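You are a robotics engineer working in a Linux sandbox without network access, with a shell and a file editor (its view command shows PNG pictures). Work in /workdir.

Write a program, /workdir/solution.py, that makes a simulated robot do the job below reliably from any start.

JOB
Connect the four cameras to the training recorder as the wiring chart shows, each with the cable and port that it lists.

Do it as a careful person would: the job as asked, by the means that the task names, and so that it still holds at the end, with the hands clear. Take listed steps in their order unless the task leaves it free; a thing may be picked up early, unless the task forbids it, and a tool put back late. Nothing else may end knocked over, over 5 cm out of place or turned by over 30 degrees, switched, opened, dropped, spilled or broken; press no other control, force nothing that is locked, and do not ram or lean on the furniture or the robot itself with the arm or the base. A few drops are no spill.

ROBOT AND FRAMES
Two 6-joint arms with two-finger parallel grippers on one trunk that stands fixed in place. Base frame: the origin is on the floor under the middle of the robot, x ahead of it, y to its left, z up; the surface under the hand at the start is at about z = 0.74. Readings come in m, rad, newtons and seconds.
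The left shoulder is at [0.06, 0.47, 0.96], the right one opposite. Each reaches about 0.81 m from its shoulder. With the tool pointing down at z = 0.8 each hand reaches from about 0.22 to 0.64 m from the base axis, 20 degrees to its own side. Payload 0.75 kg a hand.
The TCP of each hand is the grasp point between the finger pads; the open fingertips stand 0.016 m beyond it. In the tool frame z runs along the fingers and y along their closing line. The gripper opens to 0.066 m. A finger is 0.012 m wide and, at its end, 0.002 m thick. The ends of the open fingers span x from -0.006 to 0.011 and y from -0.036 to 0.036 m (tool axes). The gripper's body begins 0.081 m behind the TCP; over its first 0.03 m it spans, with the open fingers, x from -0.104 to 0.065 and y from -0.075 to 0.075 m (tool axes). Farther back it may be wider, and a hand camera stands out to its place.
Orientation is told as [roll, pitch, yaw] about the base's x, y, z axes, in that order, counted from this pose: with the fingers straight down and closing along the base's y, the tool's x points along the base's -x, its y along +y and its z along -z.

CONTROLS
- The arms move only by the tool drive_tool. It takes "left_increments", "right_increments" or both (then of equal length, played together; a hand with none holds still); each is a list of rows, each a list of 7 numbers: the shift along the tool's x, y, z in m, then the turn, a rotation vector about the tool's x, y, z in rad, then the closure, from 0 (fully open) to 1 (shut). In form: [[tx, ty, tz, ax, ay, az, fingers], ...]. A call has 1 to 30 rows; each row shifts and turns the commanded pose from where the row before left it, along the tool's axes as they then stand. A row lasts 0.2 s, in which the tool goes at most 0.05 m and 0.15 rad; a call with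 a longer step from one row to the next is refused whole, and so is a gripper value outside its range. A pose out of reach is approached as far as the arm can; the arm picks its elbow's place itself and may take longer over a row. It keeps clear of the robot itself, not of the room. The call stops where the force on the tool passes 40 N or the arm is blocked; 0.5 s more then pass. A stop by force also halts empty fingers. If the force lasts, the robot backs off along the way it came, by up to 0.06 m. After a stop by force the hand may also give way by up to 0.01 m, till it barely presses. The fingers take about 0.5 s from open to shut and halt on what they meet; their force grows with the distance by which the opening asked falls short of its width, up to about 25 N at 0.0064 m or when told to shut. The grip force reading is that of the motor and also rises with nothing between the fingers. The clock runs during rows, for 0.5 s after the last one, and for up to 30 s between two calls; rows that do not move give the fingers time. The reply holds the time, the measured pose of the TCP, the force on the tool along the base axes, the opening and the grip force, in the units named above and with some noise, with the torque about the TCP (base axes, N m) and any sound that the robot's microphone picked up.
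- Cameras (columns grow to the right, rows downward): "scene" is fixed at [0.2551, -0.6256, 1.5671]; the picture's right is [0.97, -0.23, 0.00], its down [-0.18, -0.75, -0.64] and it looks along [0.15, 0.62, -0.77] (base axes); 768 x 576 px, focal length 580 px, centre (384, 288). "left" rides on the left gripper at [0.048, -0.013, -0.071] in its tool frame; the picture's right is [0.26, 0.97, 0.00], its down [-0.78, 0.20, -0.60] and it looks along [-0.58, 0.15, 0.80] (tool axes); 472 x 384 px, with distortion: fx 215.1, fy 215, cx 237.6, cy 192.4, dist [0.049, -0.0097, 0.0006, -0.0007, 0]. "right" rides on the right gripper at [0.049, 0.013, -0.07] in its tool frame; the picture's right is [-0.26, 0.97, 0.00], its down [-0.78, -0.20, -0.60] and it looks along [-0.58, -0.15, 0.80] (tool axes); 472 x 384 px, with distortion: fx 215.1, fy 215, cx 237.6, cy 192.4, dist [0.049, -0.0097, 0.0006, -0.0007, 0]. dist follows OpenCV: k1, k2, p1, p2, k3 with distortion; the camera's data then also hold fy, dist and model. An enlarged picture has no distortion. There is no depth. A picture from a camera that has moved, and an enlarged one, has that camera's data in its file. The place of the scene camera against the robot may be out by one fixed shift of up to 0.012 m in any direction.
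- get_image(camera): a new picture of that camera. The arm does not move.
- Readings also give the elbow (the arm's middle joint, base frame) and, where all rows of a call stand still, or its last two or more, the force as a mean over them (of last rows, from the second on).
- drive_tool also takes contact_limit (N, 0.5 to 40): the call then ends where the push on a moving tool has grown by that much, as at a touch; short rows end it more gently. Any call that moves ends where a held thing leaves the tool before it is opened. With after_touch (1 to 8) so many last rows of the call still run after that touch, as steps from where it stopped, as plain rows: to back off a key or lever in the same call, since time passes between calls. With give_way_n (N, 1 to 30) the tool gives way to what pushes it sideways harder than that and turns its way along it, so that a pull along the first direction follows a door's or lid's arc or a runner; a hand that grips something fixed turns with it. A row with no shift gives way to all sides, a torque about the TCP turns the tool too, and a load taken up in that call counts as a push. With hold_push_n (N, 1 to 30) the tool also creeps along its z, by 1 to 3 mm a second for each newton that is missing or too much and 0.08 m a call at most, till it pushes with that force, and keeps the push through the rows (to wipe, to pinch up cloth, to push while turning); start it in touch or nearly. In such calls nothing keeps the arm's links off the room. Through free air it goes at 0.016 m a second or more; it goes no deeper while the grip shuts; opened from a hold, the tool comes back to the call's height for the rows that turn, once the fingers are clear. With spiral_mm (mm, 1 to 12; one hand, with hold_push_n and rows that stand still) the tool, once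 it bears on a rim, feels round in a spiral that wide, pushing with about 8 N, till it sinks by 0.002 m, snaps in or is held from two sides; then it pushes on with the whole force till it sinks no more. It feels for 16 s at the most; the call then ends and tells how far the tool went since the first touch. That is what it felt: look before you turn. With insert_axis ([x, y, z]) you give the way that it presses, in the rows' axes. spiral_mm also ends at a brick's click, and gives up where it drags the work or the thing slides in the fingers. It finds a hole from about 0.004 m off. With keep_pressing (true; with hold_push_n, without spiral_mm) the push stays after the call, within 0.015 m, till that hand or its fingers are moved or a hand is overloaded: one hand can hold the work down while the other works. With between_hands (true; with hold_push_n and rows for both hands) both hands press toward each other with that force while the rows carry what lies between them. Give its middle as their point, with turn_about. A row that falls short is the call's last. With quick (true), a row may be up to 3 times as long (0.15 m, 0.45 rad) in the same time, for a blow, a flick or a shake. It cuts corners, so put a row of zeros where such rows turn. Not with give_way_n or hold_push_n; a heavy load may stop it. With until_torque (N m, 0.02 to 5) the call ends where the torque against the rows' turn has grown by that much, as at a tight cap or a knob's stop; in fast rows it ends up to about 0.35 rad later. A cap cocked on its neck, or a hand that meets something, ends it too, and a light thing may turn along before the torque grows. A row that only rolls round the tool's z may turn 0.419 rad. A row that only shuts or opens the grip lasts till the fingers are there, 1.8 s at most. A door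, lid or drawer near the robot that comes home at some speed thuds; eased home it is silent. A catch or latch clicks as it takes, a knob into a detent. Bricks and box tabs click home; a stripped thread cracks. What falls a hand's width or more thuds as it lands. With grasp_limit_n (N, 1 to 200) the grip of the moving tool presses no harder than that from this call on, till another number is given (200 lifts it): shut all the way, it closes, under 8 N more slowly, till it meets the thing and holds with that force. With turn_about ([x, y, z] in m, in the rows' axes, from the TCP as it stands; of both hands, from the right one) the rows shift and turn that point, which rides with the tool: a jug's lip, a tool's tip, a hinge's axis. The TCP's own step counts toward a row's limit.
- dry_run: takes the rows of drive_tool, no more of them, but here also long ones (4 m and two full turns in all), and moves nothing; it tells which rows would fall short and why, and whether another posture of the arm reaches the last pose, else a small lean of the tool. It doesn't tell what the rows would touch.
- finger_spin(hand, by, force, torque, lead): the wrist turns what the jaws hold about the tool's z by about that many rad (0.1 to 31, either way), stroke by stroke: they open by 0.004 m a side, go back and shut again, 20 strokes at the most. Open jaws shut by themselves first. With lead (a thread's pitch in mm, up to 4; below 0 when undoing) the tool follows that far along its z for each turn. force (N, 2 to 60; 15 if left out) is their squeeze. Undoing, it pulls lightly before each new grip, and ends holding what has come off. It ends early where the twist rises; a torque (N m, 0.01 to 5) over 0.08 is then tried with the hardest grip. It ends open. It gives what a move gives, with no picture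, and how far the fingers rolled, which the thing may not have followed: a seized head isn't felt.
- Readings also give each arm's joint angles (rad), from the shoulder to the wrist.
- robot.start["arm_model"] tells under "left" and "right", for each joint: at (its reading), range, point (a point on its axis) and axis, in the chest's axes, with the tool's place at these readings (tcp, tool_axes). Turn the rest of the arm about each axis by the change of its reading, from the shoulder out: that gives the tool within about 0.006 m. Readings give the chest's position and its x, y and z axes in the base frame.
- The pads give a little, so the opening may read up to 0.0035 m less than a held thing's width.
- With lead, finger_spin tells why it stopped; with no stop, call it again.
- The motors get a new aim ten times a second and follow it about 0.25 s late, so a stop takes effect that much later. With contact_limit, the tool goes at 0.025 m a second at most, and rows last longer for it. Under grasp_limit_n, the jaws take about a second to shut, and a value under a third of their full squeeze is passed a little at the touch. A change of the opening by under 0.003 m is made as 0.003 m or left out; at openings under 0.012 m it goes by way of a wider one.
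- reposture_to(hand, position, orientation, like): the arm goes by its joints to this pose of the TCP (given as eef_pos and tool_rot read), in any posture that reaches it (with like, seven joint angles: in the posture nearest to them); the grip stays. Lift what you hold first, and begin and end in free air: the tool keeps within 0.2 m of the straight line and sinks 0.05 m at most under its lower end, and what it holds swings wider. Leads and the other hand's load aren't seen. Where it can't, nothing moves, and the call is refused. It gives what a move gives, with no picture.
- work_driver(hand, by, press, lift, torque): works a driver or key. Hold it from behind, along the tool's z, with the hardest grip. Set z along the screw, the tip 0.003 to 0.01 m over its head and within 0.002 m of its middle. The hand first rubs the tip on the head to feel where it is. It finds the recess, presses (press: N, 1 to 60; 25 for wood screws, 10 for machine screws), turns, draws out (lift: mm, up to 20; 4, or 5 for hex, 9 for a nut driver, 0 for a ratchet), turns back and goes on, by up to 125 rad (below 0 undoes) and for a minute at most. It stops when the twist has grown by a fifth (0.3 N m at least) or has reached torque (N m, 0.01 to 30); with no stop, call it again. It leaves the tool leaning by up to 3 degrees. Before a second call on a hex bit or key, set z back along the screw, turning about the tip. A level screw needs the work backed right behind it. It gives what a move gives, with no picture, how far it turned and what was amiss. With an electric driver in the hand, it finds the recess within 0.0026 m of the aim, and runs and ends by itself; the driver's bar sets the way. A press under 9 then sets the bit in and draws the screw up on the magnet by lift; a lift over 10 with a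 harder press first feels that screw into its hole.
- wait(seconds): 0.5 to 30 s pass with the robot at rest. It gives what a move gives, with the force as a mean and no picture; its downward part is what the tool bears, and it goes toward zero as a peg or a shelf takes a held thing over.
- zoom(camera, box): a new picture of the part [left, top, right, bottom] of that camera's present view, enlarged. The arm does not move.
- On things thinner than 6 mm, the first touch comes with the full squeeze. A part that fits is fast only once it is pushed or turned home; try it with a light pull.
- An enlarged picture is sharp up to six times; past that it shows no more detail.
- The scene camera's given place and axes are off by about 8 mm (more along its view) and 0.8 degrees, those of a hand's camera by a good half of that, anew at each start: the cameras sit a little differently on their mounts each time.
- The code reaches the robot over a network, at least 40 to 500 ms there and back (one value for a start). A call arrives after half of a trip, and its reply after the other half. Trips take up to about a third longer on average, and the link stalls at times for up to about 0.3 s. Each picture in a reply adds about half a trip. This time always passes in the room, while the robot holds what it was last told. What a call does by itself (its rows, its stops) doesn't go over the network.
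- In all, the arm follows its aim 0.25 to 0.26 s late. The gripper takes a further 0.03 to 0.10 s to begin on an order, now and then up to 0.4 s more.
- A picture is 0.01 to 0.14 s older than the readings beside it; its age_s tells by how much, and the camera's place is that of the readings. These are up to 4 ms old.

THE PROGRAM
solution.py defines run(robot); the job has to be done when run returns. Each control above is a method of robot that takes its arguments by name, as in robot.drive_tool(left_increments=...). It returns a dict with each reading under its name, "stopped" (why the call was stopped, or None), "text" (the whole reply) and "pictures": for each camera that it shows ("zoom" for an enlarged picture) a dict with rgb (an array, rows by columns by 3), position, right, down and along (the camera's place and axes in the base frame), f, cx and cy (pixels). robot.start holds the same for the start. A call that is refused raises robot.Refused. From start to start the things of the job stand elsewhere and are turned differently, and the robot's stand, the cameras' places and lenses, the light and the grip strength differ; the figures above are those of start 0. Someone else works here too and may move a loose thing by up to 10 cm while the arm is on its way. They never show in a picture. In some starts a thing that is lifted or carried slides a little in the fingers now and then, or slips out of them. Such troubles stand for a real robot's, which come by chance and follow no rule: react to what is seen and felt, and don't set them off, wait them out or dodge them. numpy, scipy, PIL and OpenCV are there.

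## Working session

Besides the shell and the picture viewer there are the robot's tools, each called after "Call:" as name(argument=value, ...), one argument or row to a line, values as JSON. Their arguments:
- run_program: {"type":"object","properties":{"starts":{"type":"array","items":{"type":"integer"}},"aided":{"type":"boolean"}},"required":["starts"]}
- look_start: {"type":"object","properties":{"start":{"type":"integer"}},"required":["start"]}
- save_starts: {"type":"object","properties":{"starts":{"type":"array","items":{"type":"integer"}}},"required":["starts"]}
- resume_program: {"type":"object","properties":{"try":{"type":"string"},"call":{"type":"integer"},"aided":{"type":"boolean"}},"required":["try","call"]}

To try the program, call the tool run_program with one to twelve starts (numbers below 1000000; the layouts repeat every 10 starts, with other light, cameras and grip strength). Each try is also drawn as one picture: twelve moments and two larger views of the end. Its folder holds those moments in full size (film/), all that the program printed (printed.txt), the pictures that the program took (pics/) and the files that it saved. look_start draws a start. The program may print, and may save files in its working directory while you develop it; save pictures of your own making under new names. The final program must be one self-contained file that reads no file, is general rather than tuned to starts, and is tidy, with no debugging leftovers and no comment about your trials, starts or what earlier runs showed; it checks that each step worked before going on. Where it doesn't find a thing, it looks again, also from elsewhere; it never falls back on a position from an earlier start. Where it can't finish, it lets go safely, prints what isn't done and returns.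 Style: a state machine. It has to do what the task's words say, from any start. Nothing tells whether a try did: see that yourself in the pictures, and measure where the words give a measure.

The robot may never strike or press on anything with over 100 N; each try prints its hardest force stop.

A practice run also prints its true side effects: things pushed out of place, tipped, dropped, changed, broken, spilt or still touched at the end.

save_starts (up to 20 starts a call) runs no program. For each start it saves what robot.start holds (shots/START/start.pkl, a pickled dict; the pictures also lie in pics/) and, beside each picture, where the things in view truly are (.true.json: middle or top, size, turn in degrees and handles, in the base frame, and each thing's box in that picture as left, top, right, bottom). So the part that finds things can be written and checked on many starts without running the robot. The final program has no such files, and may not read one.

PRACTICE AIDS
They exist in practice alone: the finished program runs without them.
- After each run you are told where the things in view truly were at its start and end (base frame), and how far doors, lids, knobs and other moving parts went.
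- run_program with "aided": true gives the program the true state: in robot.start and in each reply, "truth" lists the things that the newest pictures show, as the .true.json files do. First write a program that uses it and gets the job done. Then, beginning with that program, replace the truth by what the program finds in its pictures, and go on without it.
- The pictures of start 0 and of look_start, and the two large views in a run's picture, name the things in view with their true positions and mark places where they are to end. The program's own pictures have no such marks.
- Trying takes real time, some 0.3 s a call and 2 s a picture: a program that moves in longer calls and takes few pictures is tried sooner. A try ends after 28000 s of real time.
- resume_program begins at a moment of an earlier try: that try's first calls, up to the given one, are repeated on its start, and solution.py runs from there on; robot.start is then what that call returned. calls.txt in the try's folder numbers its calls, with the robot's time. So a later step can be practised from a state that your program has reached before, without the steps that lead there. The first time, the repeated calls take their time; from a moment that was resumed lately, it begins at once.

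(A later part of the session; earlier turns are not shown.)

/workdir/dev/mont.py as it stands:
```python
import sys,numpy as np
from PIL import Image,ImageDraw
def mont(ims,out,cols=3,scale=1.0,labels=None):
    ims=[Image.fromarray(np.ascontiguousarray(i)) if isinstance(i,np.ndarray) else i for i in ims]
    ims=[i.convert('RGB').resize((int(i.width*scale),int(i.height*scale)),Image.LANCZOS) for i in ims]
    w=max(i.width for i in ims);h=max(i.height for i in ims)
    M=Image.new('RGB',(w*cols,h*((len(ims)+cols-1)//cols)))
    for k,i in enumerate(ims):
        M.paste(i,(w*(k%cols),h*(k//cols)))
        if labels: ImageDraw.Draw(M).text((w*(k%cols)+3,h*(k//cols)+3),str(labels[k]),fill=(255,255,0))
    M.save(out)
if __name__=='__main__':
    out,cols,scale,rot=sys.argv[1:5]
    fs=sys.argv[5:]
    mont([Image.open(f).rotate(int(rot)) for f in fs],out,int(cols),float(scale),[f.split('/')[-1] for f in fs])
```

Call:
resume_program(
  try="runs/045_start133",
  call=502,
)

```text
start 133: the program ran to its end; ended at 1520 s after 343 calls; force stops 0; side effects: none; picture: runs/046_start133/film.png
truly, at the start (base frame, m): red network cable middle [0.259, 0.229, 0.744]; red plug middle [0.221, 0.047, 0.745], turned 176.0 degrees; red plug middle [0.269, 0.046, 0.745], turned 177.0 degrees; green network cable middle [0.324, -0.207, 0.744]; green plug middle [0.359, -0.03, 0.745], turned -15.0 degrees; green plug middle [0.395, -0.035, 0.745], turned -19.0 degrees; orange network cable middle [0.335, 0.279, 0.744]; orange plug middle [0.394, 0.105, 0.745], turned -156.0 degrees; orange plug middle [0.437, 0.125, 0.745], turned -153.0 degrees; purple network cable middle [0.236, -0.256, 0.744]; purple plug middle [0.196, -0.071, 0.745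], turned 8.0 degrees; purple plug middle [0.241, -0.078, 0.745], turned 7.0 degrees
truly, at the end (base frame, m): red network cable middle [0.412, 0.159, 0.787]; red plug middle [0.392, 0.046, 0.788], turned 118.0 degrees; red plug middle [0.456, 0.379, 0.772], turned -88.0 degrees; green network cable middle [0.386, 0.057, 0.769]; green plug middle [0.456, 0.244, 0.772], turned -88.0 degrees; green plug middle [0.457, 0.064, 0.772], turned -89.0 degrees; orange network cable middle [0.389, -0.051, 0.776]; orange plug middle [0.457, -0.225, 0.772], turned -91.0 degrees; orange plug middle [0.457, -0.044, 0.772], turned -90.0 degrees; purple network cable middle [0.249, -0.257, 0.747]; purple plug middle [0.341, -0.051, 0.745], turned -43.0 degrees; purple plug middle [0.457, -0.36, 0.772], turned -91.0 degrees; teal t-shirt middle [0.321, -0.736, 0.786], its own corners (two of the hem, then the upper outer ends) [[0.364, -0.638, 0.742], [0.345, -0.67, 0.741], [0.281, -0.64, 0.771], [0.296, -0.64, 0.744]], the middle of its top edge [0.3, -0.795, 0.819], 12% lying open
Not done: the purple cable's recorder port is not connected.
Not done: the red cable's recorder port is not connected.
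```

```bash
cd /workdir; python3 dev/brief.py 046_start133 | cut -c1-220 | head -120
```

```text
== 046_start133
506 Rp R (25,0,0) d25 [.334 -.138] -108 g l >(33.-10.-105.)
530 Rp R (25,0,0) r [.357 -.065] 88 g
545 Rp R (32,0,0) d32 [.355 -.064] 92 g
556 Rp R (32,0,0) d32 [.356 -.064] 88 g
589 tug Rp R 3 (8,0,0) [.356 -.064] 2. w.0036 >(29.14.75.)
609 Rp R (-5,0,0) d32 [.256 .036] 36 g l >(37.6.105.)
633 Rp R (17,0,-17) r [.409 .04 ] 140
637 Rp L (32,0,9) d32 [.406 .025] -71
662 Rp R (32,-15,-9) d32 [.407 .026] 120
665 Rp R (-5,-15,-26) d32 [.397 .036] -144
691 Rp R (25,0,-26) d25 [.403 .042] 128
694 Rp R (-20,-15,-9) d32 [.411 .036] -76
698 Rp R (32,0,-17) d32 [.398 .038] 94 g
726 tug Rp L 12 (8,0,0) [.488 .006] -52. w.0042 >(29.-2.-9.)
764 Rp R (32,0,-17) d32 [.357 -.012] 144 g l >(27.6.12.)
788 tug Rp L 12 (8,0,0) [.309 .02 ] -88.
797 Rp R (25,0,-9) r [.306 .006] 104
800 Rp R (32,0,35) d32 [.307 .024] 107
804 Rp L (-5,0,44) d40 [.306 .014] 107
808 Rp R (32,0,26) d32 [.299 .011] 115
818 Rp L (17,42,44) d40 [.304 .022] 104
822 Rp R (32,0,0) d32 [.295 .007] 115
825 tug Rp R 18 (8,0,0) [.307 .015] -8.7 w.0042 >(29.20.12.)
```

View /workdir/runs/046_start133/film.png

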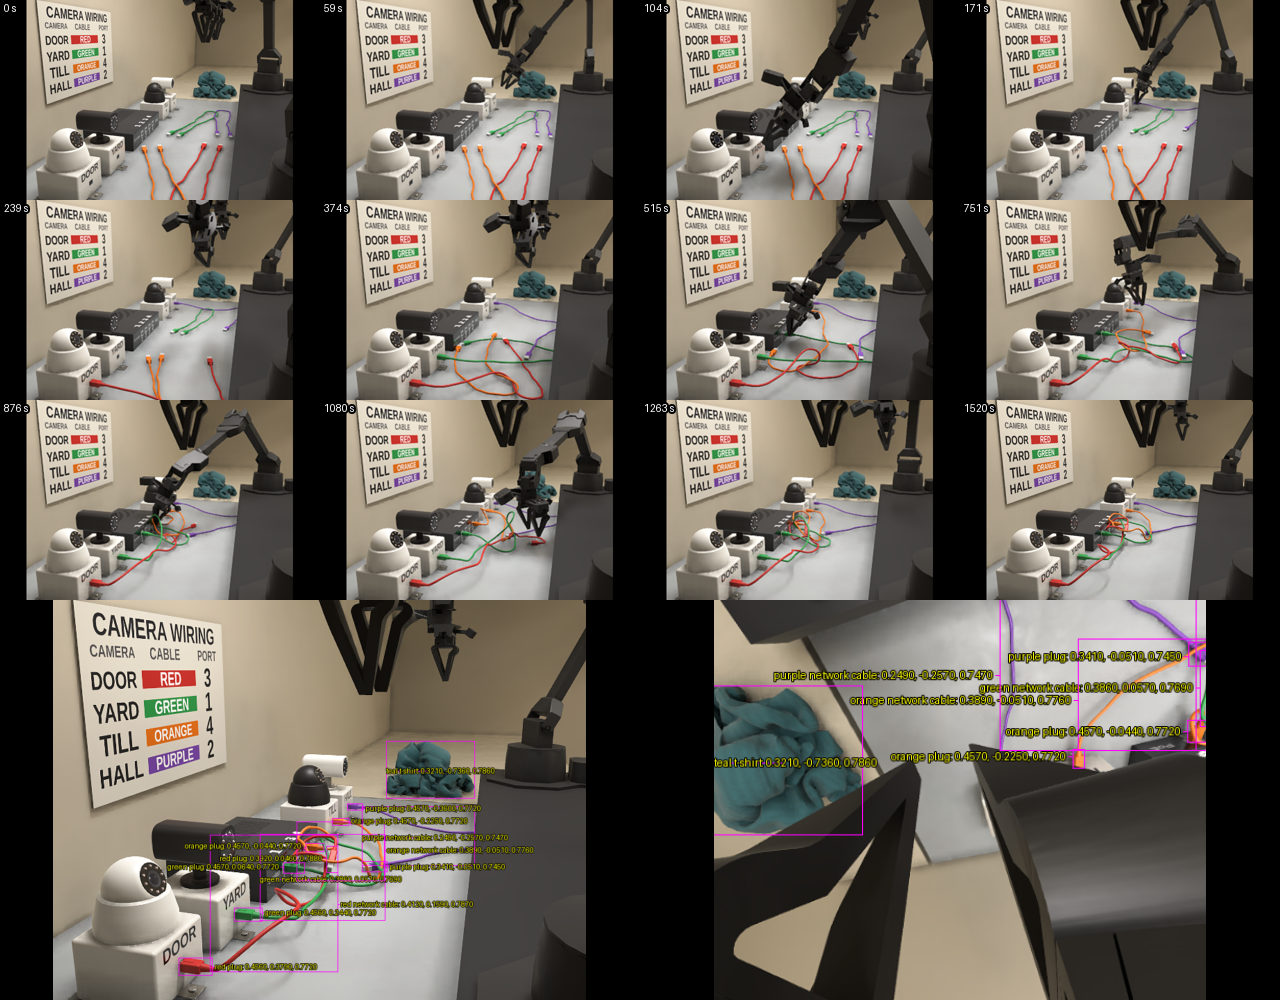

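```bash
cd /workdir; grep -v -E "survey (left|right)|^\[[0-9]+\] -- " runs/046_start133/dbg.txt | cut -c1-200 | head -110
```

```text
[506] ## pick the red cable's recorder port right (25, 0, 0) direct25 [ 0.334 -0.138] -108 132.8
[508] hover [0.0]
[509] high 94 0.77 [ 338.3 -130.5  753.8] ypr [-110.3   16.8   83.8]
[509] grasp the red cable's recorder port (25, 0, 0) [ 338.2 -131.   755.4] ypr [-110.3    0.     0. ]
[511] lying 106 0.96 [ 335.  -139.8  744.8] ypr [-107.8    3.5   91.6]
[511] opening 0.025849999999999998 0 0.0
[513] lying 160 0.97 [ 335.8 -139.6  746. ] ypr [-108.1    4.    90.9]
[515] down [ 0.4 -0.2  0.3  0.4  2.3 -2.8]
[516] width 0.01
[518] held 94 0.81 [1.  0.  1.2] ypr [ -0.1   0.4 -90.2] w 0.01
[518] ## lay down  [ 330.  -100.   745.5] ypr [-105.    0.    0.] cost 8.7 mend -35 5
[521] ## let go
[530] ## pick the red cable's recorder port right (25, 0, 0) relay0 [ 0.357 -0.065] 88 9.6
[532] hover [1.4]
[533] high 101 0.84 [354.8 -68.4 768. ] ypr [80.7 23.5 43.9]
[533] grasp the red cable's recorder port (40, 0, 26) [355.  -67.4 770.2] ypr [80.7  0.   0. ]
[535] lying 41 0.37 [358.5 -58.  763.5] ypr [64.2  5.7  5.3]
[535] opening 0.01985 -0.003 0.017088786
[537] lying 0 0.0 [358.5 -58.  763.1] ypr [64.2  5.7 -0. ]
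[537] ## let go
[545] ## pick the red cable's recorder port right (32, 0, 0) direct32 [ 0.355 -0.064] 92 7.5
[547] hover [6.7]
[548] high 54 0.34 [351.3 -78.7 777.3] ypr [102.8   2.5 -40.2]
[548] grasp the red cable's recorder port (32, 0, 0) [351.7 -40.2 745.5] ypr [104.   0.   0.]
[550] lying 0 0.0 [351.7 -40.2 745.5] ypr [104.   0.   0.]
[550] ## let go
[556] ## pick the red cable's recorder port right (32, 0, 0) direct32 [ 0.356 -0.064] 88 13.0
[558] hover [3.4]
[559] high 85 0.83 [355.7 -68.5 767.8] ypr [80.5 23.5 43.6]
[559] grasp the red cable's recorder port (40, 0, 26) [355.9 -67.5 770. ] ypr [80.5  0.   0. ]
[561] lying 44 0.39 [358.2 -58.6 763.5] ypr [65.1  6.2  5. ]
[561] opening 0.01985 -0.003 0.02027691
[563] lying 0 0.0 [358.2 -58.6 763. ] ypr [65.1  6.2  0. ]
[563] ## let go
[588] hidden [('purple', 0.33, -0.03), ('purple', 0.33, -0.02), ('purple', 0.34, -0.02), ('red', 0.3, -0.07), ('red', 0.33, 0.03), ('red', 0.35, -0.07), ('red', 0.35, 0.08), ('red', 0.35, 0.09), ('red
[589] ## tug the red cable's recorder port right 3 (8, 0, 0) [ 0.356 -0.064] [ 350.1 -115.3  745.5] ypr [20.  0.  0.] 15.9
[596] tug width 0.0036 23.0 [ 0.2 -1.  -1.1  4.1 -0.5 -1.1]
[599] ## lay down  [290.  140.  745.5] ypr [75.  0.  0.] cost 3.8 mend 0 5
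[601] ## let go
[609] ## pick the red cable's recorder port right (-5, 0, 0) direct32 [0.256 0.036] 36 7.4
[611] hover [0]
[612] high 152 0.88 [255.6  33.1 743.6] ypr [33.5  1.2 -7.4]
[612] grasp the red cable's recorder port (-5, 0, 0) [255.6  33.1 743.2] ypr [33.5  0.   0. ]
[614] lying 163 0.95 [255.4  33.4 750.6] ypr [34.5 -8.3 65.6]
[614] opening 0.025849999999999998 0 0.0
[616] lying 197 0.95 [255.6  33.1 750.6] ypr [34.4 -7.7 65.5]
[620] down [ 1.3 -1.   1.2  6.1  7.1 -1.3]
[621] width 0.0101
[623] held 48 0.32 [-1.3  0.7  2.7] ypr [ 1.1  3.5 87.9] w 0.0101
[623] held 149 0.97 [-1.9 -0.   5.8] ypr [ 0.1 -7.1 92.7] w 0.0101
[623] ## lay down  [370.   60.  745.5] ypr [105.   0.   0.] cost 10.5 mend 35 5
[625] ## let go
[633] ## pick the red cable's recorder port right (17, 0, -17) relay0 [0.409 0.04 ] 140 16.3
[635] hover [2.5]
[636] high 58 0.48 [405.8  24.6 749.2] ypr [-70.6  -1.9  -4. ]
[637] ## pick the red cable's recorder port left (32, 0, 9) direct32 [0.406 0.025] -71 6.4
[639] hover []
[639] ## let go
[662] hidden [('purple', 0.35, -0.05), ('purple', 0.36, -0.05), ('red', 0.35, 0.08), ('red', 0.36, 0.13), ('red', 0.38, 0.15), ('red', 0.4, 0.02), ('red', 0.4, 0.03), ('red', 0.4, 0.04), ('red', 0.4, 
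[662] ## pick the red cable's recorder port right (32, -15, -9) direct32 [0.407 0.026] 120 9.8
[664] hover [3.9]
[665] high 42 0.37 [397.5  35.7 756.9] ypr [-143.8  -12.6  -29.6]
[665] ## pick the red cable's recorder port right (-5, -15, -26) direct32 [0.397 0.036] -144 17.5
[667] hover []
[667] ## let go
[690] hidden [('purple', 0.35, -0.04), ('red', 0.35, 0.07), ('red', 0.37, 0.14), ('red', 0.4, 0.04), ('red', 0.41, 0.02), ('red', 0.41, 0.04), ('red', 0.41, 0.05), ('red', 0.41, 0.17), ('red', 0.42, 0
[691] ## pick the red cable's recorder port right (25, 0, -26) direct25 [0.403 0.042] 128 16.0
[693] hover [4.5]
[694] high 46 0.32 [410.    7.  772.9] ypr [-82.7  -0.3  15.9]
[694] ## pick the red cable's recorder port right (-20, -15, -9) direct32 [0.411 0.036] -76 25.1
[697] hover [5.8]
[698] high 72 0.43 [398.5  37.5 747.6] ypr [ 93.9  15.5 -28.2]
[698] ## pick the red cable's recorder port right (32, 0, -17) direct32 [0.398 0.038] 94 19.4
[700] hover [2.5]
[701] high 64 0.48 [402.5  34.  757.7] ypr [-170.1    3.5  -25.7]
[701] grasp the red cable's recorder port (17, -15, -26) [402.4  34.  756.6] ypr [-170.1    0.     0. ]
[703] lying 0 0.0 [402.4  34.  756.6] ypr [-170.1    0.     0. ]
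[703] ## let go
[726] hidden [('purple', 0.35, -0.04), ('red', 0.35, 0.08), ('red', 0.37, 0.14), ('red', 0.4, 0.04), ('red', 0.4, 0.23), ('red', 0.41, 0.02), ('red', 0.41, 0.04), ('red', 0.41, 0.18), ('red', 0.42, 0.
[726] ## tug the red cable's recorder port left 12 (8, 0, 0) [0.488 0.006] [369.1  51.4 745.5] ypr [-52.   0.   0.] 19.2
[734] tug width 0.0042 22.9 [ 4.8 -3.8  3.   5.2 20.8  4.2]
[737] ## lay down  [290.  -20.  745.5] ypr [-90.   0.   0.] cost 2.1 mend 0 5
[739] ## let go
[764] hidden [('purple', 0.35, -0.05), ('purple', 0.36, -0.05), ('red', 0.3, 0.09), ('red', 0.3, 0.12), ('red', 0.31, 0.13), ('red', 0.32, 0.06), ('red', 0.32, 0.07), ('red', 0.36, -0.01), ('red', 0.3
[764] ## pick the red cable's recorder port right (32, 0, -17) direct32 [ 0.357 -0.012] 144 12.6
[766] hover [2.4]
[767] high 90 0.69 [345.7  22.6 767.5] ypr [135.9 -25.9  83.3]
[767] grasp the red cable's recorder port (25, 0, 0) [344.8  23.4 760.6] ypr [135.9   0.    0. ]
[769] lying 154 0.75 [355.8  -0.7 781.7] ypr [138.9 -30.   79.6]
[769] opening 0.01985 0 0.052527554
[771] lying 136 0.73 [356.6  -1.2 782.7] ypr [138.5 -31.6  77.5]
[774] down [ 0.2 -0.4 -0.6  5.5  0.6  0.2]
[775] width 0.01
[777] held 121 0.85 [ 1.7 -1.1  3.6] ypr [ -2.4 -10.8  91.8] w 0.01
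[777] ## lay down  [270.   60.  745.5] ypr [120.   0.   0.] cost 8.2 mend 0 5
[779] ## let go
[788] ## tug the red cable's recorder port left 12 (8, 0, 0) [0.309 0.02 ] [388.4   8.4 745.5] ypr [-88.   0.   0.] 22.5
[790] ## let go
[797] ## pick the red cable's recorder port right (25, 0, -9) relay0 [0.306 0.006] 104 20.6
[799] hover [1.8]
[800] high 112 0.8 [307.5  24.1 762. ] ypr [107.1 -14.5  58.2]
[800] ## pick the red cable's recorder port right (32, 0, 35) direct32 [0.307 0.024] 107 14.0
[802] hover [1.5]
[803] high 168 0.94 [305.7  13.4 769. ] ypr [106.8 -14.2  61.2]
[804] ## pick the red cable's recorder port left (-5, 0, 44) direct40 [0.306 0.014] 107 14.2
[806] hover [0.2]
[807] high 133 0.81 [298.9  10.6 767.1] ypr [115.2  -5.   34.3]
[808] ## pick the red cable's recorder port right (32, 0, 26) direct32 [0.299 0.011] 115 9.5
[810] hover [0.4]
[811] high 118 0.73 [305.3  14.4 768. ] ypr [108.5  -9.3  63.2]
```

```bash
cd /workdir; cat dev/pics.sh; dev/pics.sh 046_start133 502 640 'hover|high|held' 4 0.55 16
```

```text
#!/bin/bash
# usage: pics.sh RUN lo hi [regex] [cols] [scale] [max]
cd /workdir; d=$(ls -d runs/$1* | head -1)
python3 dev/mont.py /tmp/m.png ${5:-4} ${6:-0.45} 0 $(ls $d/v/* | awk -F'/' -v a=$2 -v b=$3 '{split($4,x,"_"); if (x[1]+0>=a && x[1]+0<=b) print}' | grep -E "${4:-.}" | head -${7:-12})
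```

View /tmp/m.png

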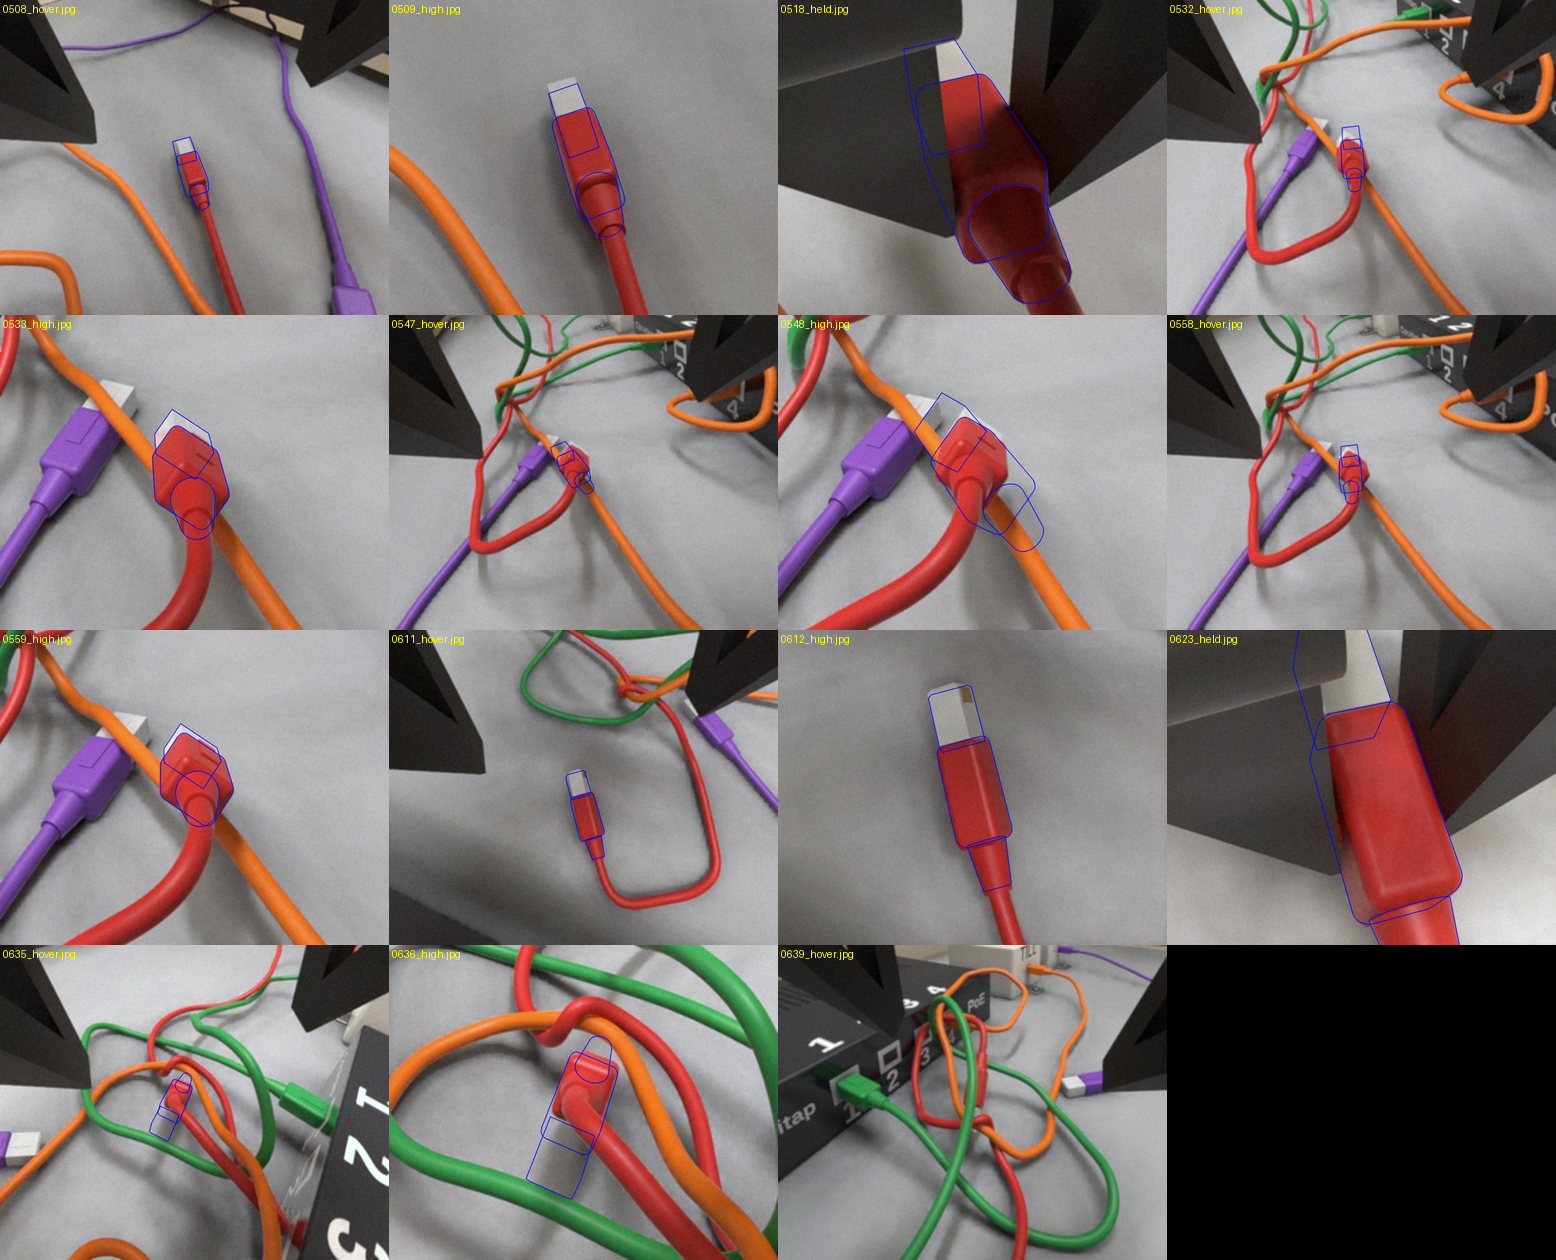

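```bash
cd /workdir; ls -l --time-style=full-iso runs/046_start133 | head -8; cat src/40_models.py
```

```text
total 54912
-rw-r--r-- 1 agent agent    18007 1970-01-01 00:00:00.000000000 +0000 calls.txt
-rw-r--r-- 1 agent agent    14301 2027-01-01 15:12:03.315460851 +0000 dbg.txt
drwxr-xr-x 2 agent agent     4096 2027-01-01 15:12:49.951462555 +0000 film
-rw-r--r-- 1 agent agent  1299091 1970-01-01 00:00:00.000000000 +0000 film.png
-rw-r--r-- 1 agent agent 54759248 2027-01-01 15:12:24.739461634 +0000 log.pkl
drwxr-xr-x 2 agent agent    12288 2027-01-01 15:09:46.375565168 +0000 pics
-rw-r--r-- 1 agent agent      119 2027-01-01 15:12:24.719461633 +0000 printed.txt
# ---------------------------------------------------------------- the fingers as seen

TIP_FRONT, TIP_BACK, TIP_Z = -2 * MM, 8 * MM, 16 * MM


def finger_corners(side, width, length):
    """A finger's wedge (tool frame): inner front, inner back, outer back and outer
    front corner at its end, then the same that far up."""
    end = np.array([[TIP_FRONT, 0, TIP_Z], [TIP_BACK, 0, TIP_Z],
                    [TIP_BACK, 1.8 * MM, TIP_Z], [TIP_FRONT, 1.8 * MM, TIP_Z]])
    flare = np.array([[-0.331, 0.091, -1], [0.209, 0.091, -1], [0.209, 0.431, -1], [-0.331, 0.431, -1]])
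    return (np.vstack([end, end + flare * length]) + Y * width / 2) * [1, side, 1]


def finger_model(width):
    def model(view, tool):
        lines = []
        for side in (1, -1):
            c = finger_corners(side, width, 22 * MM)
            lines += [(c[0], c[4], -X - side * Y), (c[0], c[1], Z - side * Y), (c[2], c[6], X + side * Y)]
        points, normals, _ = straight_edges(view, tool, lines, np.zeros_like(view.fingers))
        return [Edges(points, normals, 80 * np.log(view.grey + 10), 10)]
    return model


# ---------------------------------------------------------------- plugs

# A plug's frame lies where its boot meets its clear nose: x to the nose, z to the latch.
BOOT_LENGTH, BOOT_WIDTH, BOOT_HEIGHT = 23.3 * MM, 13.85 * MM, 11 * MM
NOSE_LENGTH, CONE_LENGTH = 13.5 * MM, 10 * MM
CONE_END, BOOT_MIDDLE, NOSE_TIP = -X * (BOOT_LENGTH + CONE_LENGTH), -X * BOOT_LENGTH / 2, X * NOSE_LENGTH
LYING_Z = TABLE_Z + BOOT_HEIGHT / 2
VIVID = 0.27


def plug_solids():
    """Corner points of the boot, the cone behind it, the nose and a stub of cable."""
    signs = np.array([[a, b, c] for a in (1, -1) for b in (1, -1) for c in (1, -1)])
    arc = np.linspace(0, np.pi / 2, 5)
    octant = np.array([[np.cos(e) * np.cos(a), np.cos(e) * np.sin(a), np.sin(e)] for e in arc for a in arc])
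    corner = np.array([BOOT_LENGTH, BOOT_WIDTH, BOOT_HEIGHT]) / 2 + (octant - 1) * 2 * MM
    boot = (corner[None] * signs[:, None]).reshape(-1, 3) - X * BOOT_LENGTH / 2
    nose = np.vstack([np.c_[np.full(4, x), signs[:4, 1:] * (np.array([5.87, 4.03]) - cut) * MM]
                      for x, cut in ((0, 0), (NOSE_LENGTH - 0.9 * MM, 0), (NOSE_LENGTH, 0.9))])
    circle = np.linspace(0, 2 * np.pi, 24, endpoint=False)

    def round_part(*rings):
        return np.vstack([np.c_[np.full(24, x), r * np.cos(circle), r * np.sin(circle)] for x, r in rings])

    end = -BOOT_LENGTH - CONE_LENGTH
    return (boot, round_part((-BOOT_LENGTH, 4.78 * MM), (end, 3.4 * MM)), nose,
            round_part((end, 2.7 * MM), (end - 6 * MM, 2.7 * MM)))


BOOT, CONE, NOSE, STUB = plug_solids()
FEELER, BENDS = lattice(np.arange(-24, 0, 2), [-1.5, 0, 1.5], [0]) * MM, np.arange(-40, 41, 4) * DEG
FEELERS = np.array([FEELER @ turn(Z * bend).T for bend in BENDS])


def pitched(angle):
    """A plug's turn about the middle of its boot, nose down."""
    return Pose(BOOT_MIDDLE, turn(Y * angle)) @ Pose(-BOOT_MIDDLE)


def rolled(angle):
    """A plug's turn about its own length."""
    return Pose(R=turn(X * angle))


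def on_edge(roll):
    """How much higher a plug lies for being rolled."""
    return -rolled(roll)(BOOT)[:, 2].min() - BOOT_HEIGHT / 2


def roll_of(plug):
    """How far a plug is rolled from lying flat."""
    return wrap(2 * np.arctan2(plug.R[2, 1], plug.R[2, 2])) / 2


def silhouette(view, pose, solid, spacing=3.5):
    """Points around a convex solid's outline, with their outward picture normals."""
    pixels = view.project(pose(solid))
    first = cv2.convexHull(np.float32(pixels), clockwise=False, returnPoints=False)[:, 0]
    second = np.roll(first, -1)
    sides = pixels[second] - pixels[first]
    lengths = np.linalg.norm(sides, axis=1) + 1e-9
    starts = np.r_[0, np.cumsum(lengths)]
    marks = np.arange(0, starts[-1], max(spacing, starts[-1] / 200))
    k = np.searchsorted(starts, marks, 'right') - 1
    share = ((marks - starts[k]) / lengths[k])[:, None]
    return solid[first[k]] * (1 - share) + solid[second[k]] * share, unit(sides[k])[:, ::-1] * [1, -1]


def plug_model(cable, hidden, with_nose=True):
    def model(view, pose):
        tint = -np.real(view.chroma * np.exp(-1j * cable.hue))
        boot, cone, nose, stub = (view.mask(pose(solid)) for solid in (BOOT, CONE, NOSE, STUB))
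        from_behind = pose.inverse(view.camera.t)[0] < 0
        parts = [(BOOT, cone if from_behind else cone | nose, tint, 4), (CONE, boot | stub, tint, 4)]
        if with_nose:
            parts.append((NOSE, boot | view.fingers, view.grey, 2.5))
        groups = []
        for solid, others, image, least in parts:
            points, normals = silhouette(view, pose, solid)
            pixels = view.project(pose(points))
            seen = view.inside(pixels) & (view.read(grow(others | hidden, 2), pixels, 1) < 0.5)
            groups.append(Edges(points[seen], normals[seen], image, least, either_way=solid is NOSE))
        return groups
    return model


def plug_evidence(view, cable):
    """1 where the cable's colour shows, -1 where it does not, less where something may hide it."""
    evidence = np.where(cable.pixels(view), 1.0, np.where(view.coloured, -0.3, -1.0))
    return np.float32(np.where(view.fingers, 0, evidence))


def match_plug(view, evidence, pose, shift):
    """Slide the plug's outline over the evidence by up to shift (m): the best score
    (1 is perfect) and the pose there."""
    scale = view.scale(pose.t)
    shrink = min(1.0, 1500 / scale)
    solids = [view.project(pose(solid)) * shrink for solid in (BOOT, CONE, STUB, NOSE)]
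    rim, slide = max(2, int(3 * MM * scale * shrink)), int(shift * scale * shrink) + 1
    corner = np.floor(np.vstack(solids).min(0)) - rim
    size = np.int32(np.vstack(solids).max(0) - corner) + rim + 2
    if size.max() > 400:
        return -1.0, pose
    masks = []
    for pixels in solids:
        masks.append(np.zeros(size[::-1], np.uint8))
        cv2.fillConvexPoly(masks[-1], cv2.convexHull(np.int32((pixels - corner) * 16)), 1, shift=4)
    boot, cone, stub, nose = (mask > 0 for mask in masks)
    body = boot | cone | stub
    if pose.inverse(view.camera.t)[0] > 0:
        body &= ~nose
    around = (grow(boot | cone, rim) | nose) & ~body & ~grow(stub, 1)
    template = np.float32(body / max(body.sum(), 1) - around / max(around.sum(), 1)) / 2
    warp = np.c_[np.eye(2) * shrink, slide - corner]
    window = cv2.warpAffine(evidence, warp, tuple(map(int, size + 2 * slide)))
    _, score, _, best = cv2.minMaxLoc(cv2.matchTemplate(window, template, cv2.TM_CCORR))
    return score, pose.shifted(view.camera.R[:, :2] @ (np.array(best) - slide) / (shrink * scale))


def best_heading(view, evidence, middle, headings, shift):
    """The score and pose of the lying plug that best matches around a boot's middle."""
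    score, pose = max((match_plug(view, evidence, level(middle, heading) @ Pose(X * BOOT_LENGTH / 2), shift)
                       for heading in headings), key=lambda match: match[0])
    return score, Pose(view.hit(view.project(pose.t), middle, Z), pose.R)


def trace_cable(view, evidence, plug, length):
    """Poses on the cable behind a lying plug, a centimetre apart and facing the way to the plug.
    The trace passes under other cables, and keeps off the way it has come."""
    poses, sure = [plug @ Pose(CONE_END)], 1
    while len(poses) <= min(length, sure + 4):
        points = poses[-1](FEELERS)
        found = view.read(evidence, view.project(points), -1)
        if len(poses) > 6:
            found = np.where(cKDTree([pose.t for pose in poses[:-4]]).query(points)[0] < 5 * MM, np.minimum(found, 0), found)
        scores = found.mean(1) - 0.2 * np.abs(BENDS)
        if scores.max() < -0.6:
            break
        poses.append(poses[-1] @ level([0, 0, 0], BENDS[scores.argmax()]) @ Pose(-X * 0.01))
        sure = len(poses) if scores.max() > 0.1 else sure
    return poses[:sure]


def find_cable(view, cable, spot, reach):
    """The pose of a stretch of cable within reach to either side of a spot, or None."""
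    evidence, stretch = plug_evidence(view, cable), (FEELER + X * 0.013) * [1, 1.5, 1]
    ways = [(spot @ level(Y * aside, bend), 10 * abs(aside) + 0.2 * abs(bend))
            for aside in np.arange(-reach, reach, 0.7 * MM) for bend in np.arange(-24, 25, 6) * DEG]
    score, way = max(((view.read(evidence, view.project(way(stretch)), -1).mean() - doubt, way)
                      for way, doubt in ways), key=lambda match: match[0])
    return way if score > 0.3 else None


def find_plugs(view, cable):
    """The lying plugs of a cable, as (score, pose)."""
    evidence = plug_evidence(view, cable)
    coloured = cv2.morphologyEx(np.uint8(evidence > 0), cv2.MORPH_CLOSE, np.ones((3, 3)))
    thickness = cv2.distanceTransform(coloured, cv2.DIST_L2, 5)
    peaks = np.argwhere((thickness > 2.5) & (thickness >= cv2.dilate(thickness, np.ones((7, 7)))))
    tried, plugs = [], []
    for row, column in sorted(peaks, key=lambda peak: -thickness[tuple(peak)]):
        middle = view.hit([column, row], Z * LYING_Z, Z)
        if not 4.2 * MM < thickness[row, column] / view.scale(middle) < 13 * MM or len(tried) > 9:
            continue
        vivid = np.median(view.saturation[max(row - 3, 0):row + 4, max(column - 3, 0):column + 4]) > VIVID
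        if vivid and all(np.linalg.norm(middle - other) > 13 * MM for other in tried):
            tried.append(middle)
            _, rough = best_heading(view, evidence, middle, np.arange(0, 360, 20) * DEG, 7 * MM)
            for heading in (rough.heading, rough.heading + np.pi):
                score, pose = best_heading(view, evidence, rough(BOOT_MIDDLE), heading + np.arange(-12, 13, 4) * DEG, 5 * MM)
                plugs.append((score - 0.04 * (5 - len(trace_cable(view, evidence, pose, 4))), pose))
    plugs.sort(key=lambda plug: -plug[0])
    return [(score, pose) for k, (score, pose) in enumerate(plugs) if score > 0.5
            and all(np.linalg.norm(pose(BOOT_MIDDLE) - other(BOOT_MIDDLE)) > 12 * MM for _, other in plugs[:k])]


def fit_plug(view, cable, rough, shift, span):
    """Measure a loose plug within shift (m) and span (degrees) of a rough pose. It may be rolled, or rest on cables."""
    evidence, model, best = plug_evidence(view, cable), plug_model(cable, view.fingers), Fit(rough)
    for rise, pitch in ((0, 0), (7, 0), (7, 0.25), (7, -0.25), (16, 0), (16, 0.3), (28, 0), (-7, 0)):
        middle = view.hit(view.project(rough(BOOT_MIDDLE)), rough.t + Z * rise * MM, Z)
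        score, pose = best_heading(view, evidence, middle, rough.heading + np.arange(-span, span + 1, 4) * DEG, shift)
        for roll in (0, 35, -35, 80) if score > 0.45 else ():
            fit = fit_edges(view, model, pose @ pitched(pitch) @ rolled(roll * DEG),
                            [0.01] * 3 + [0.2, 0.08, 0.2], (10, 7, 5, 3, 2, 2))
            best = fit if fit.count > 1.07 * best.count else best
        if best.share > 0.7:
            break
    return best


# ---------------------------------------------------------------- sockets

# A socket's frame lies in the middle of its mouth: x into it, z up.
HOLE, RIM, FRAME = np.array([12.9, 9.05]) * MM, 0.84 * MM, np.array([19.7, 18.15]) * MM
SOCKET_Z = TABLE_Z + 32 * MM


def rectangle(size, way=1):
    """The sides of a rectangle around a socket, as lines that face outward (way 1) or inward."""
    w, h = size / 2
    corners = np.array([[0, w, h], [0, -w, h], [0, -w, -h], [0, w, -h]])
    return [(corners[i], corners[(i + 1) % 4], way * out) for i, out in enumerate((Z, -Y, -Z, Y))]


def socket_model(framed, hidden):
    def model(view, pose):
        points, normals, scale = straight_edges(view, pose, rectangle(HOLE + RIM), hidden)
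        groups = [Edges(points, normals, view.grey, 2, twin=scale * RIM / 2)]
        if framed:
            points, normals, _ = straight_edges(view, pose, rectangle(FRAME, -1), hidden)
            groups.append(Edges(points, normals, view.grey, 4))
        return groups
    return model


def face_picture(view, pose, ys, zs, image=None, outside=0.0):
    """The face around a socket seen squarely; rows run down through zs, columns through ys."""
    y, z = np.meshgrid(ys, zs)
    pixels = view.project(pose(np.stack([0 * y, y, z], -1)))
    return view.read(view.grey if image is None else image, pixels, outside)


def masked_match(image, seen, template):
    """Normalised correlation over the seen pixels alone, and the share of the template that they cover."""
    def total(a, b):
        return cv2.matchTemplate(np.float32(a), np.float32(b), cv2.TM_CCORR).astype(float)

    image, ones = (image - image[seen].mean()) * seen if seen.any() else image * 0, np.ones_like(template)
    count = np.maximum(total(seen, ones), 1)
    a, b = total(image, ones), total(seen, template)
    spread = (total(image ** 2, ones) - a ** 2 / count + 4 * count) * (total(seen, template ** 2) - b ** 2 / count)
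    match = (total(image, template) - a * b / count) / np.sqrt(np.maximum(spread, 1e-3))
    return match, count / template.size


def match_sockets(view, pose, framed, hidden, reach, pitch=0.3 * MM):
    """Slide a socket's pattern over the face by up to reach (sideways, up and down):
    the places where it matches as (score, pose), the best first."""
    half = int(12 * MM / pitch)
    ys, zs = (np.arange(half + int(r / pitch), -half - int(r / pitch) - 1, -1) * pitch for r in reach)
    y, z = np.abs(np.meshgrid(*[np.arange(-half, half + 1) * pitch] * 2))

    def within(size):
        return (y < size[0] / 2) & (z < size[1] / 2)

    template = (within(FRAME) | (not framed)) - 0.5 * within(HOLE + 2 * RIM) - 0.5 * within(HOLE)
    match, cover = masked_match(face_picture(view, pose, ys, zs),
                                face_picture(view, pose, ys, zs, hidden, 1) < 0.01, template)
    score = np.float32(match * np.minimum(cover / 0.4, 1))
    peaks = np.argwhere((score > 0.55) & (score >= cv2.dilate(score, np.ones((half, half)))))
    places = [(score[r, c], pose @ Pose([0, ys[c + half], zs[r + half]])) for r, c in peaks]
    return sorted(places, key=lambda place: -place[0])


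# ---------------------------------------------------------------- writing

def lettering(ink, rows, columns):
    """The letters whose middles lie within those rows and columns of an ink picture, cut out and
    brought to a standard size; None if there are none or some may be hidden (not a number)."""
    unknown, zone = np.isnan(ink), np.s_[rows[0]:rows[1], columns[0]:columns[1]]
    if unknown[zone].mean() > 0.5:
        return None
    ground, peak = np.nanpercentile(ink[zone], [40, 98])
    if peak - ground < 25:
        return None
    ink = np.clip(np.nan_to_num((ink - ground) / (peak - ground)), 0, 1)
    _, labels, boxes, middles = cv2.connectedComponentsWithStats(np.uint8(ink > 0.5))
    height = rows[1] - rows[0]
    chosen = [k for k in range(1, len(boxes)) if boxes[k, 3] > 0.4 * height
              and rows[0] < middles[k, 1] < rows[1] and columns[0] < middles[k, 0] < columns[1]]
    if not chosen:
        return None
    letters = np.isin(labels, chosen)
    x, y, w, h = cv2.boundingRect(np.uint8(letters))
    surroundings = np.pad(unknown, ((1, 1), (h // 3, h // 3)))[y:y + h + 2, x:x + w + 2 * (h // 3)]
    if h > 1.5 * height or surroundings.any() or min(x, y, ink.shape[1] - x - w, ink.shape[0] - y - h) == 0:
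        return None
    cut = cv2.resize((ink * grow(letters, 1))[y:y + h, x:x + w], (64, 24), interpolation=cv2.INTER_AREA)
    cut = cv2.GaussianBlur(cut, (0, 0), 1.2).ravel()
    return unit(cut - cut.mean())


def socket_mark(view, pose, framed):
    """The number under a recorder's port, or the name over a camera's."""
    ys, zs = np.arange(120, -120, -1) * 0.4 * MM, (np.arange(40, -40, -1) * 0.4 + (-20 if framed else 25)) * MM
    face = face_picture(view, pose, ys, zs, np.where(view.fingers, np.nan, view.grey), np.nan)
    if framed:
        return lettering(face[14:], (6, 46), (95, 145))
    return lettering(255 - face, (15, 65), (15, 225))


def chart_rows(view):
    """The chart's rows as (camera's name, cable's hue, port's number), found by their coloured
    bars, and the angles by which those seem to slant."""
    wall, marks = Pose(view.camera.t + X * 0.4), np.arange(420, -420, -1) * MM
    channels = [face_picture(view, wall, marks, marks, np.where(view.fingers, np.nan, view.rgb[..., k]), np.nan)
                for k in range(3)]
    rgb = np.dstack(channels)
    colour = np.nan_to_num(np.ptp(rgb / np.nanmedian(rgb / rgb.mean(2, keepdims=True), (0, 1)), axis=2))
    strong = np.uint8(colour > 0.25 * (np.nan_to_num(rgb.max(2)) + 20))
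    rows, slants = [], []
    for outline in cv2.findContours(cv2.morphologyEx(strong, cv2.MORPH_CLOSE, np.ones((1, 21))),
                                    cv2.RETR_LIST, cv2.CHAIN_APPROX_SIMPLE)[0]:
        middle, (length, height), angle = cv2.minAreaRect(outline)
        if length < height:
            length, height, angle = height, length, angle - 90
        if length < 80 or not 3.5 < length / height < 10 or cv2.contourArea(outline) < 0.65 * length * height:
            continue
        slants.append(wrap(2 * angle * DEG) / 2)
        axes = turn(Z * slants[-1])[:2, :2] * [length / 160, height / 28]
        strip = cv2.warpAffine(rgb, np.c_[axes, middle - axes @ [220, 32]], (440, 64),
                               flags=cv2.INTER_LINEAR | cv2.WARP_INVERSE_MAP, borderValue=(np.nan,) * 3)
        paper = np.nanpercentile(strip[:, 305:330], 75, axis=(0, 1))
        ink = 255 - 255 * strip.max(2) / paper.max()
        name, number = lettering(ink[:, :138], (16, 48), (25, 135)), lettering(ink[:, 302:], (14, 50), (10, 90))
        if name is not None and number is not None:
            rows.append((name, np.angle(np.nanmean(chroma(strip[20:44, 145:295] / paper))), number))
    return rows, slants
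```

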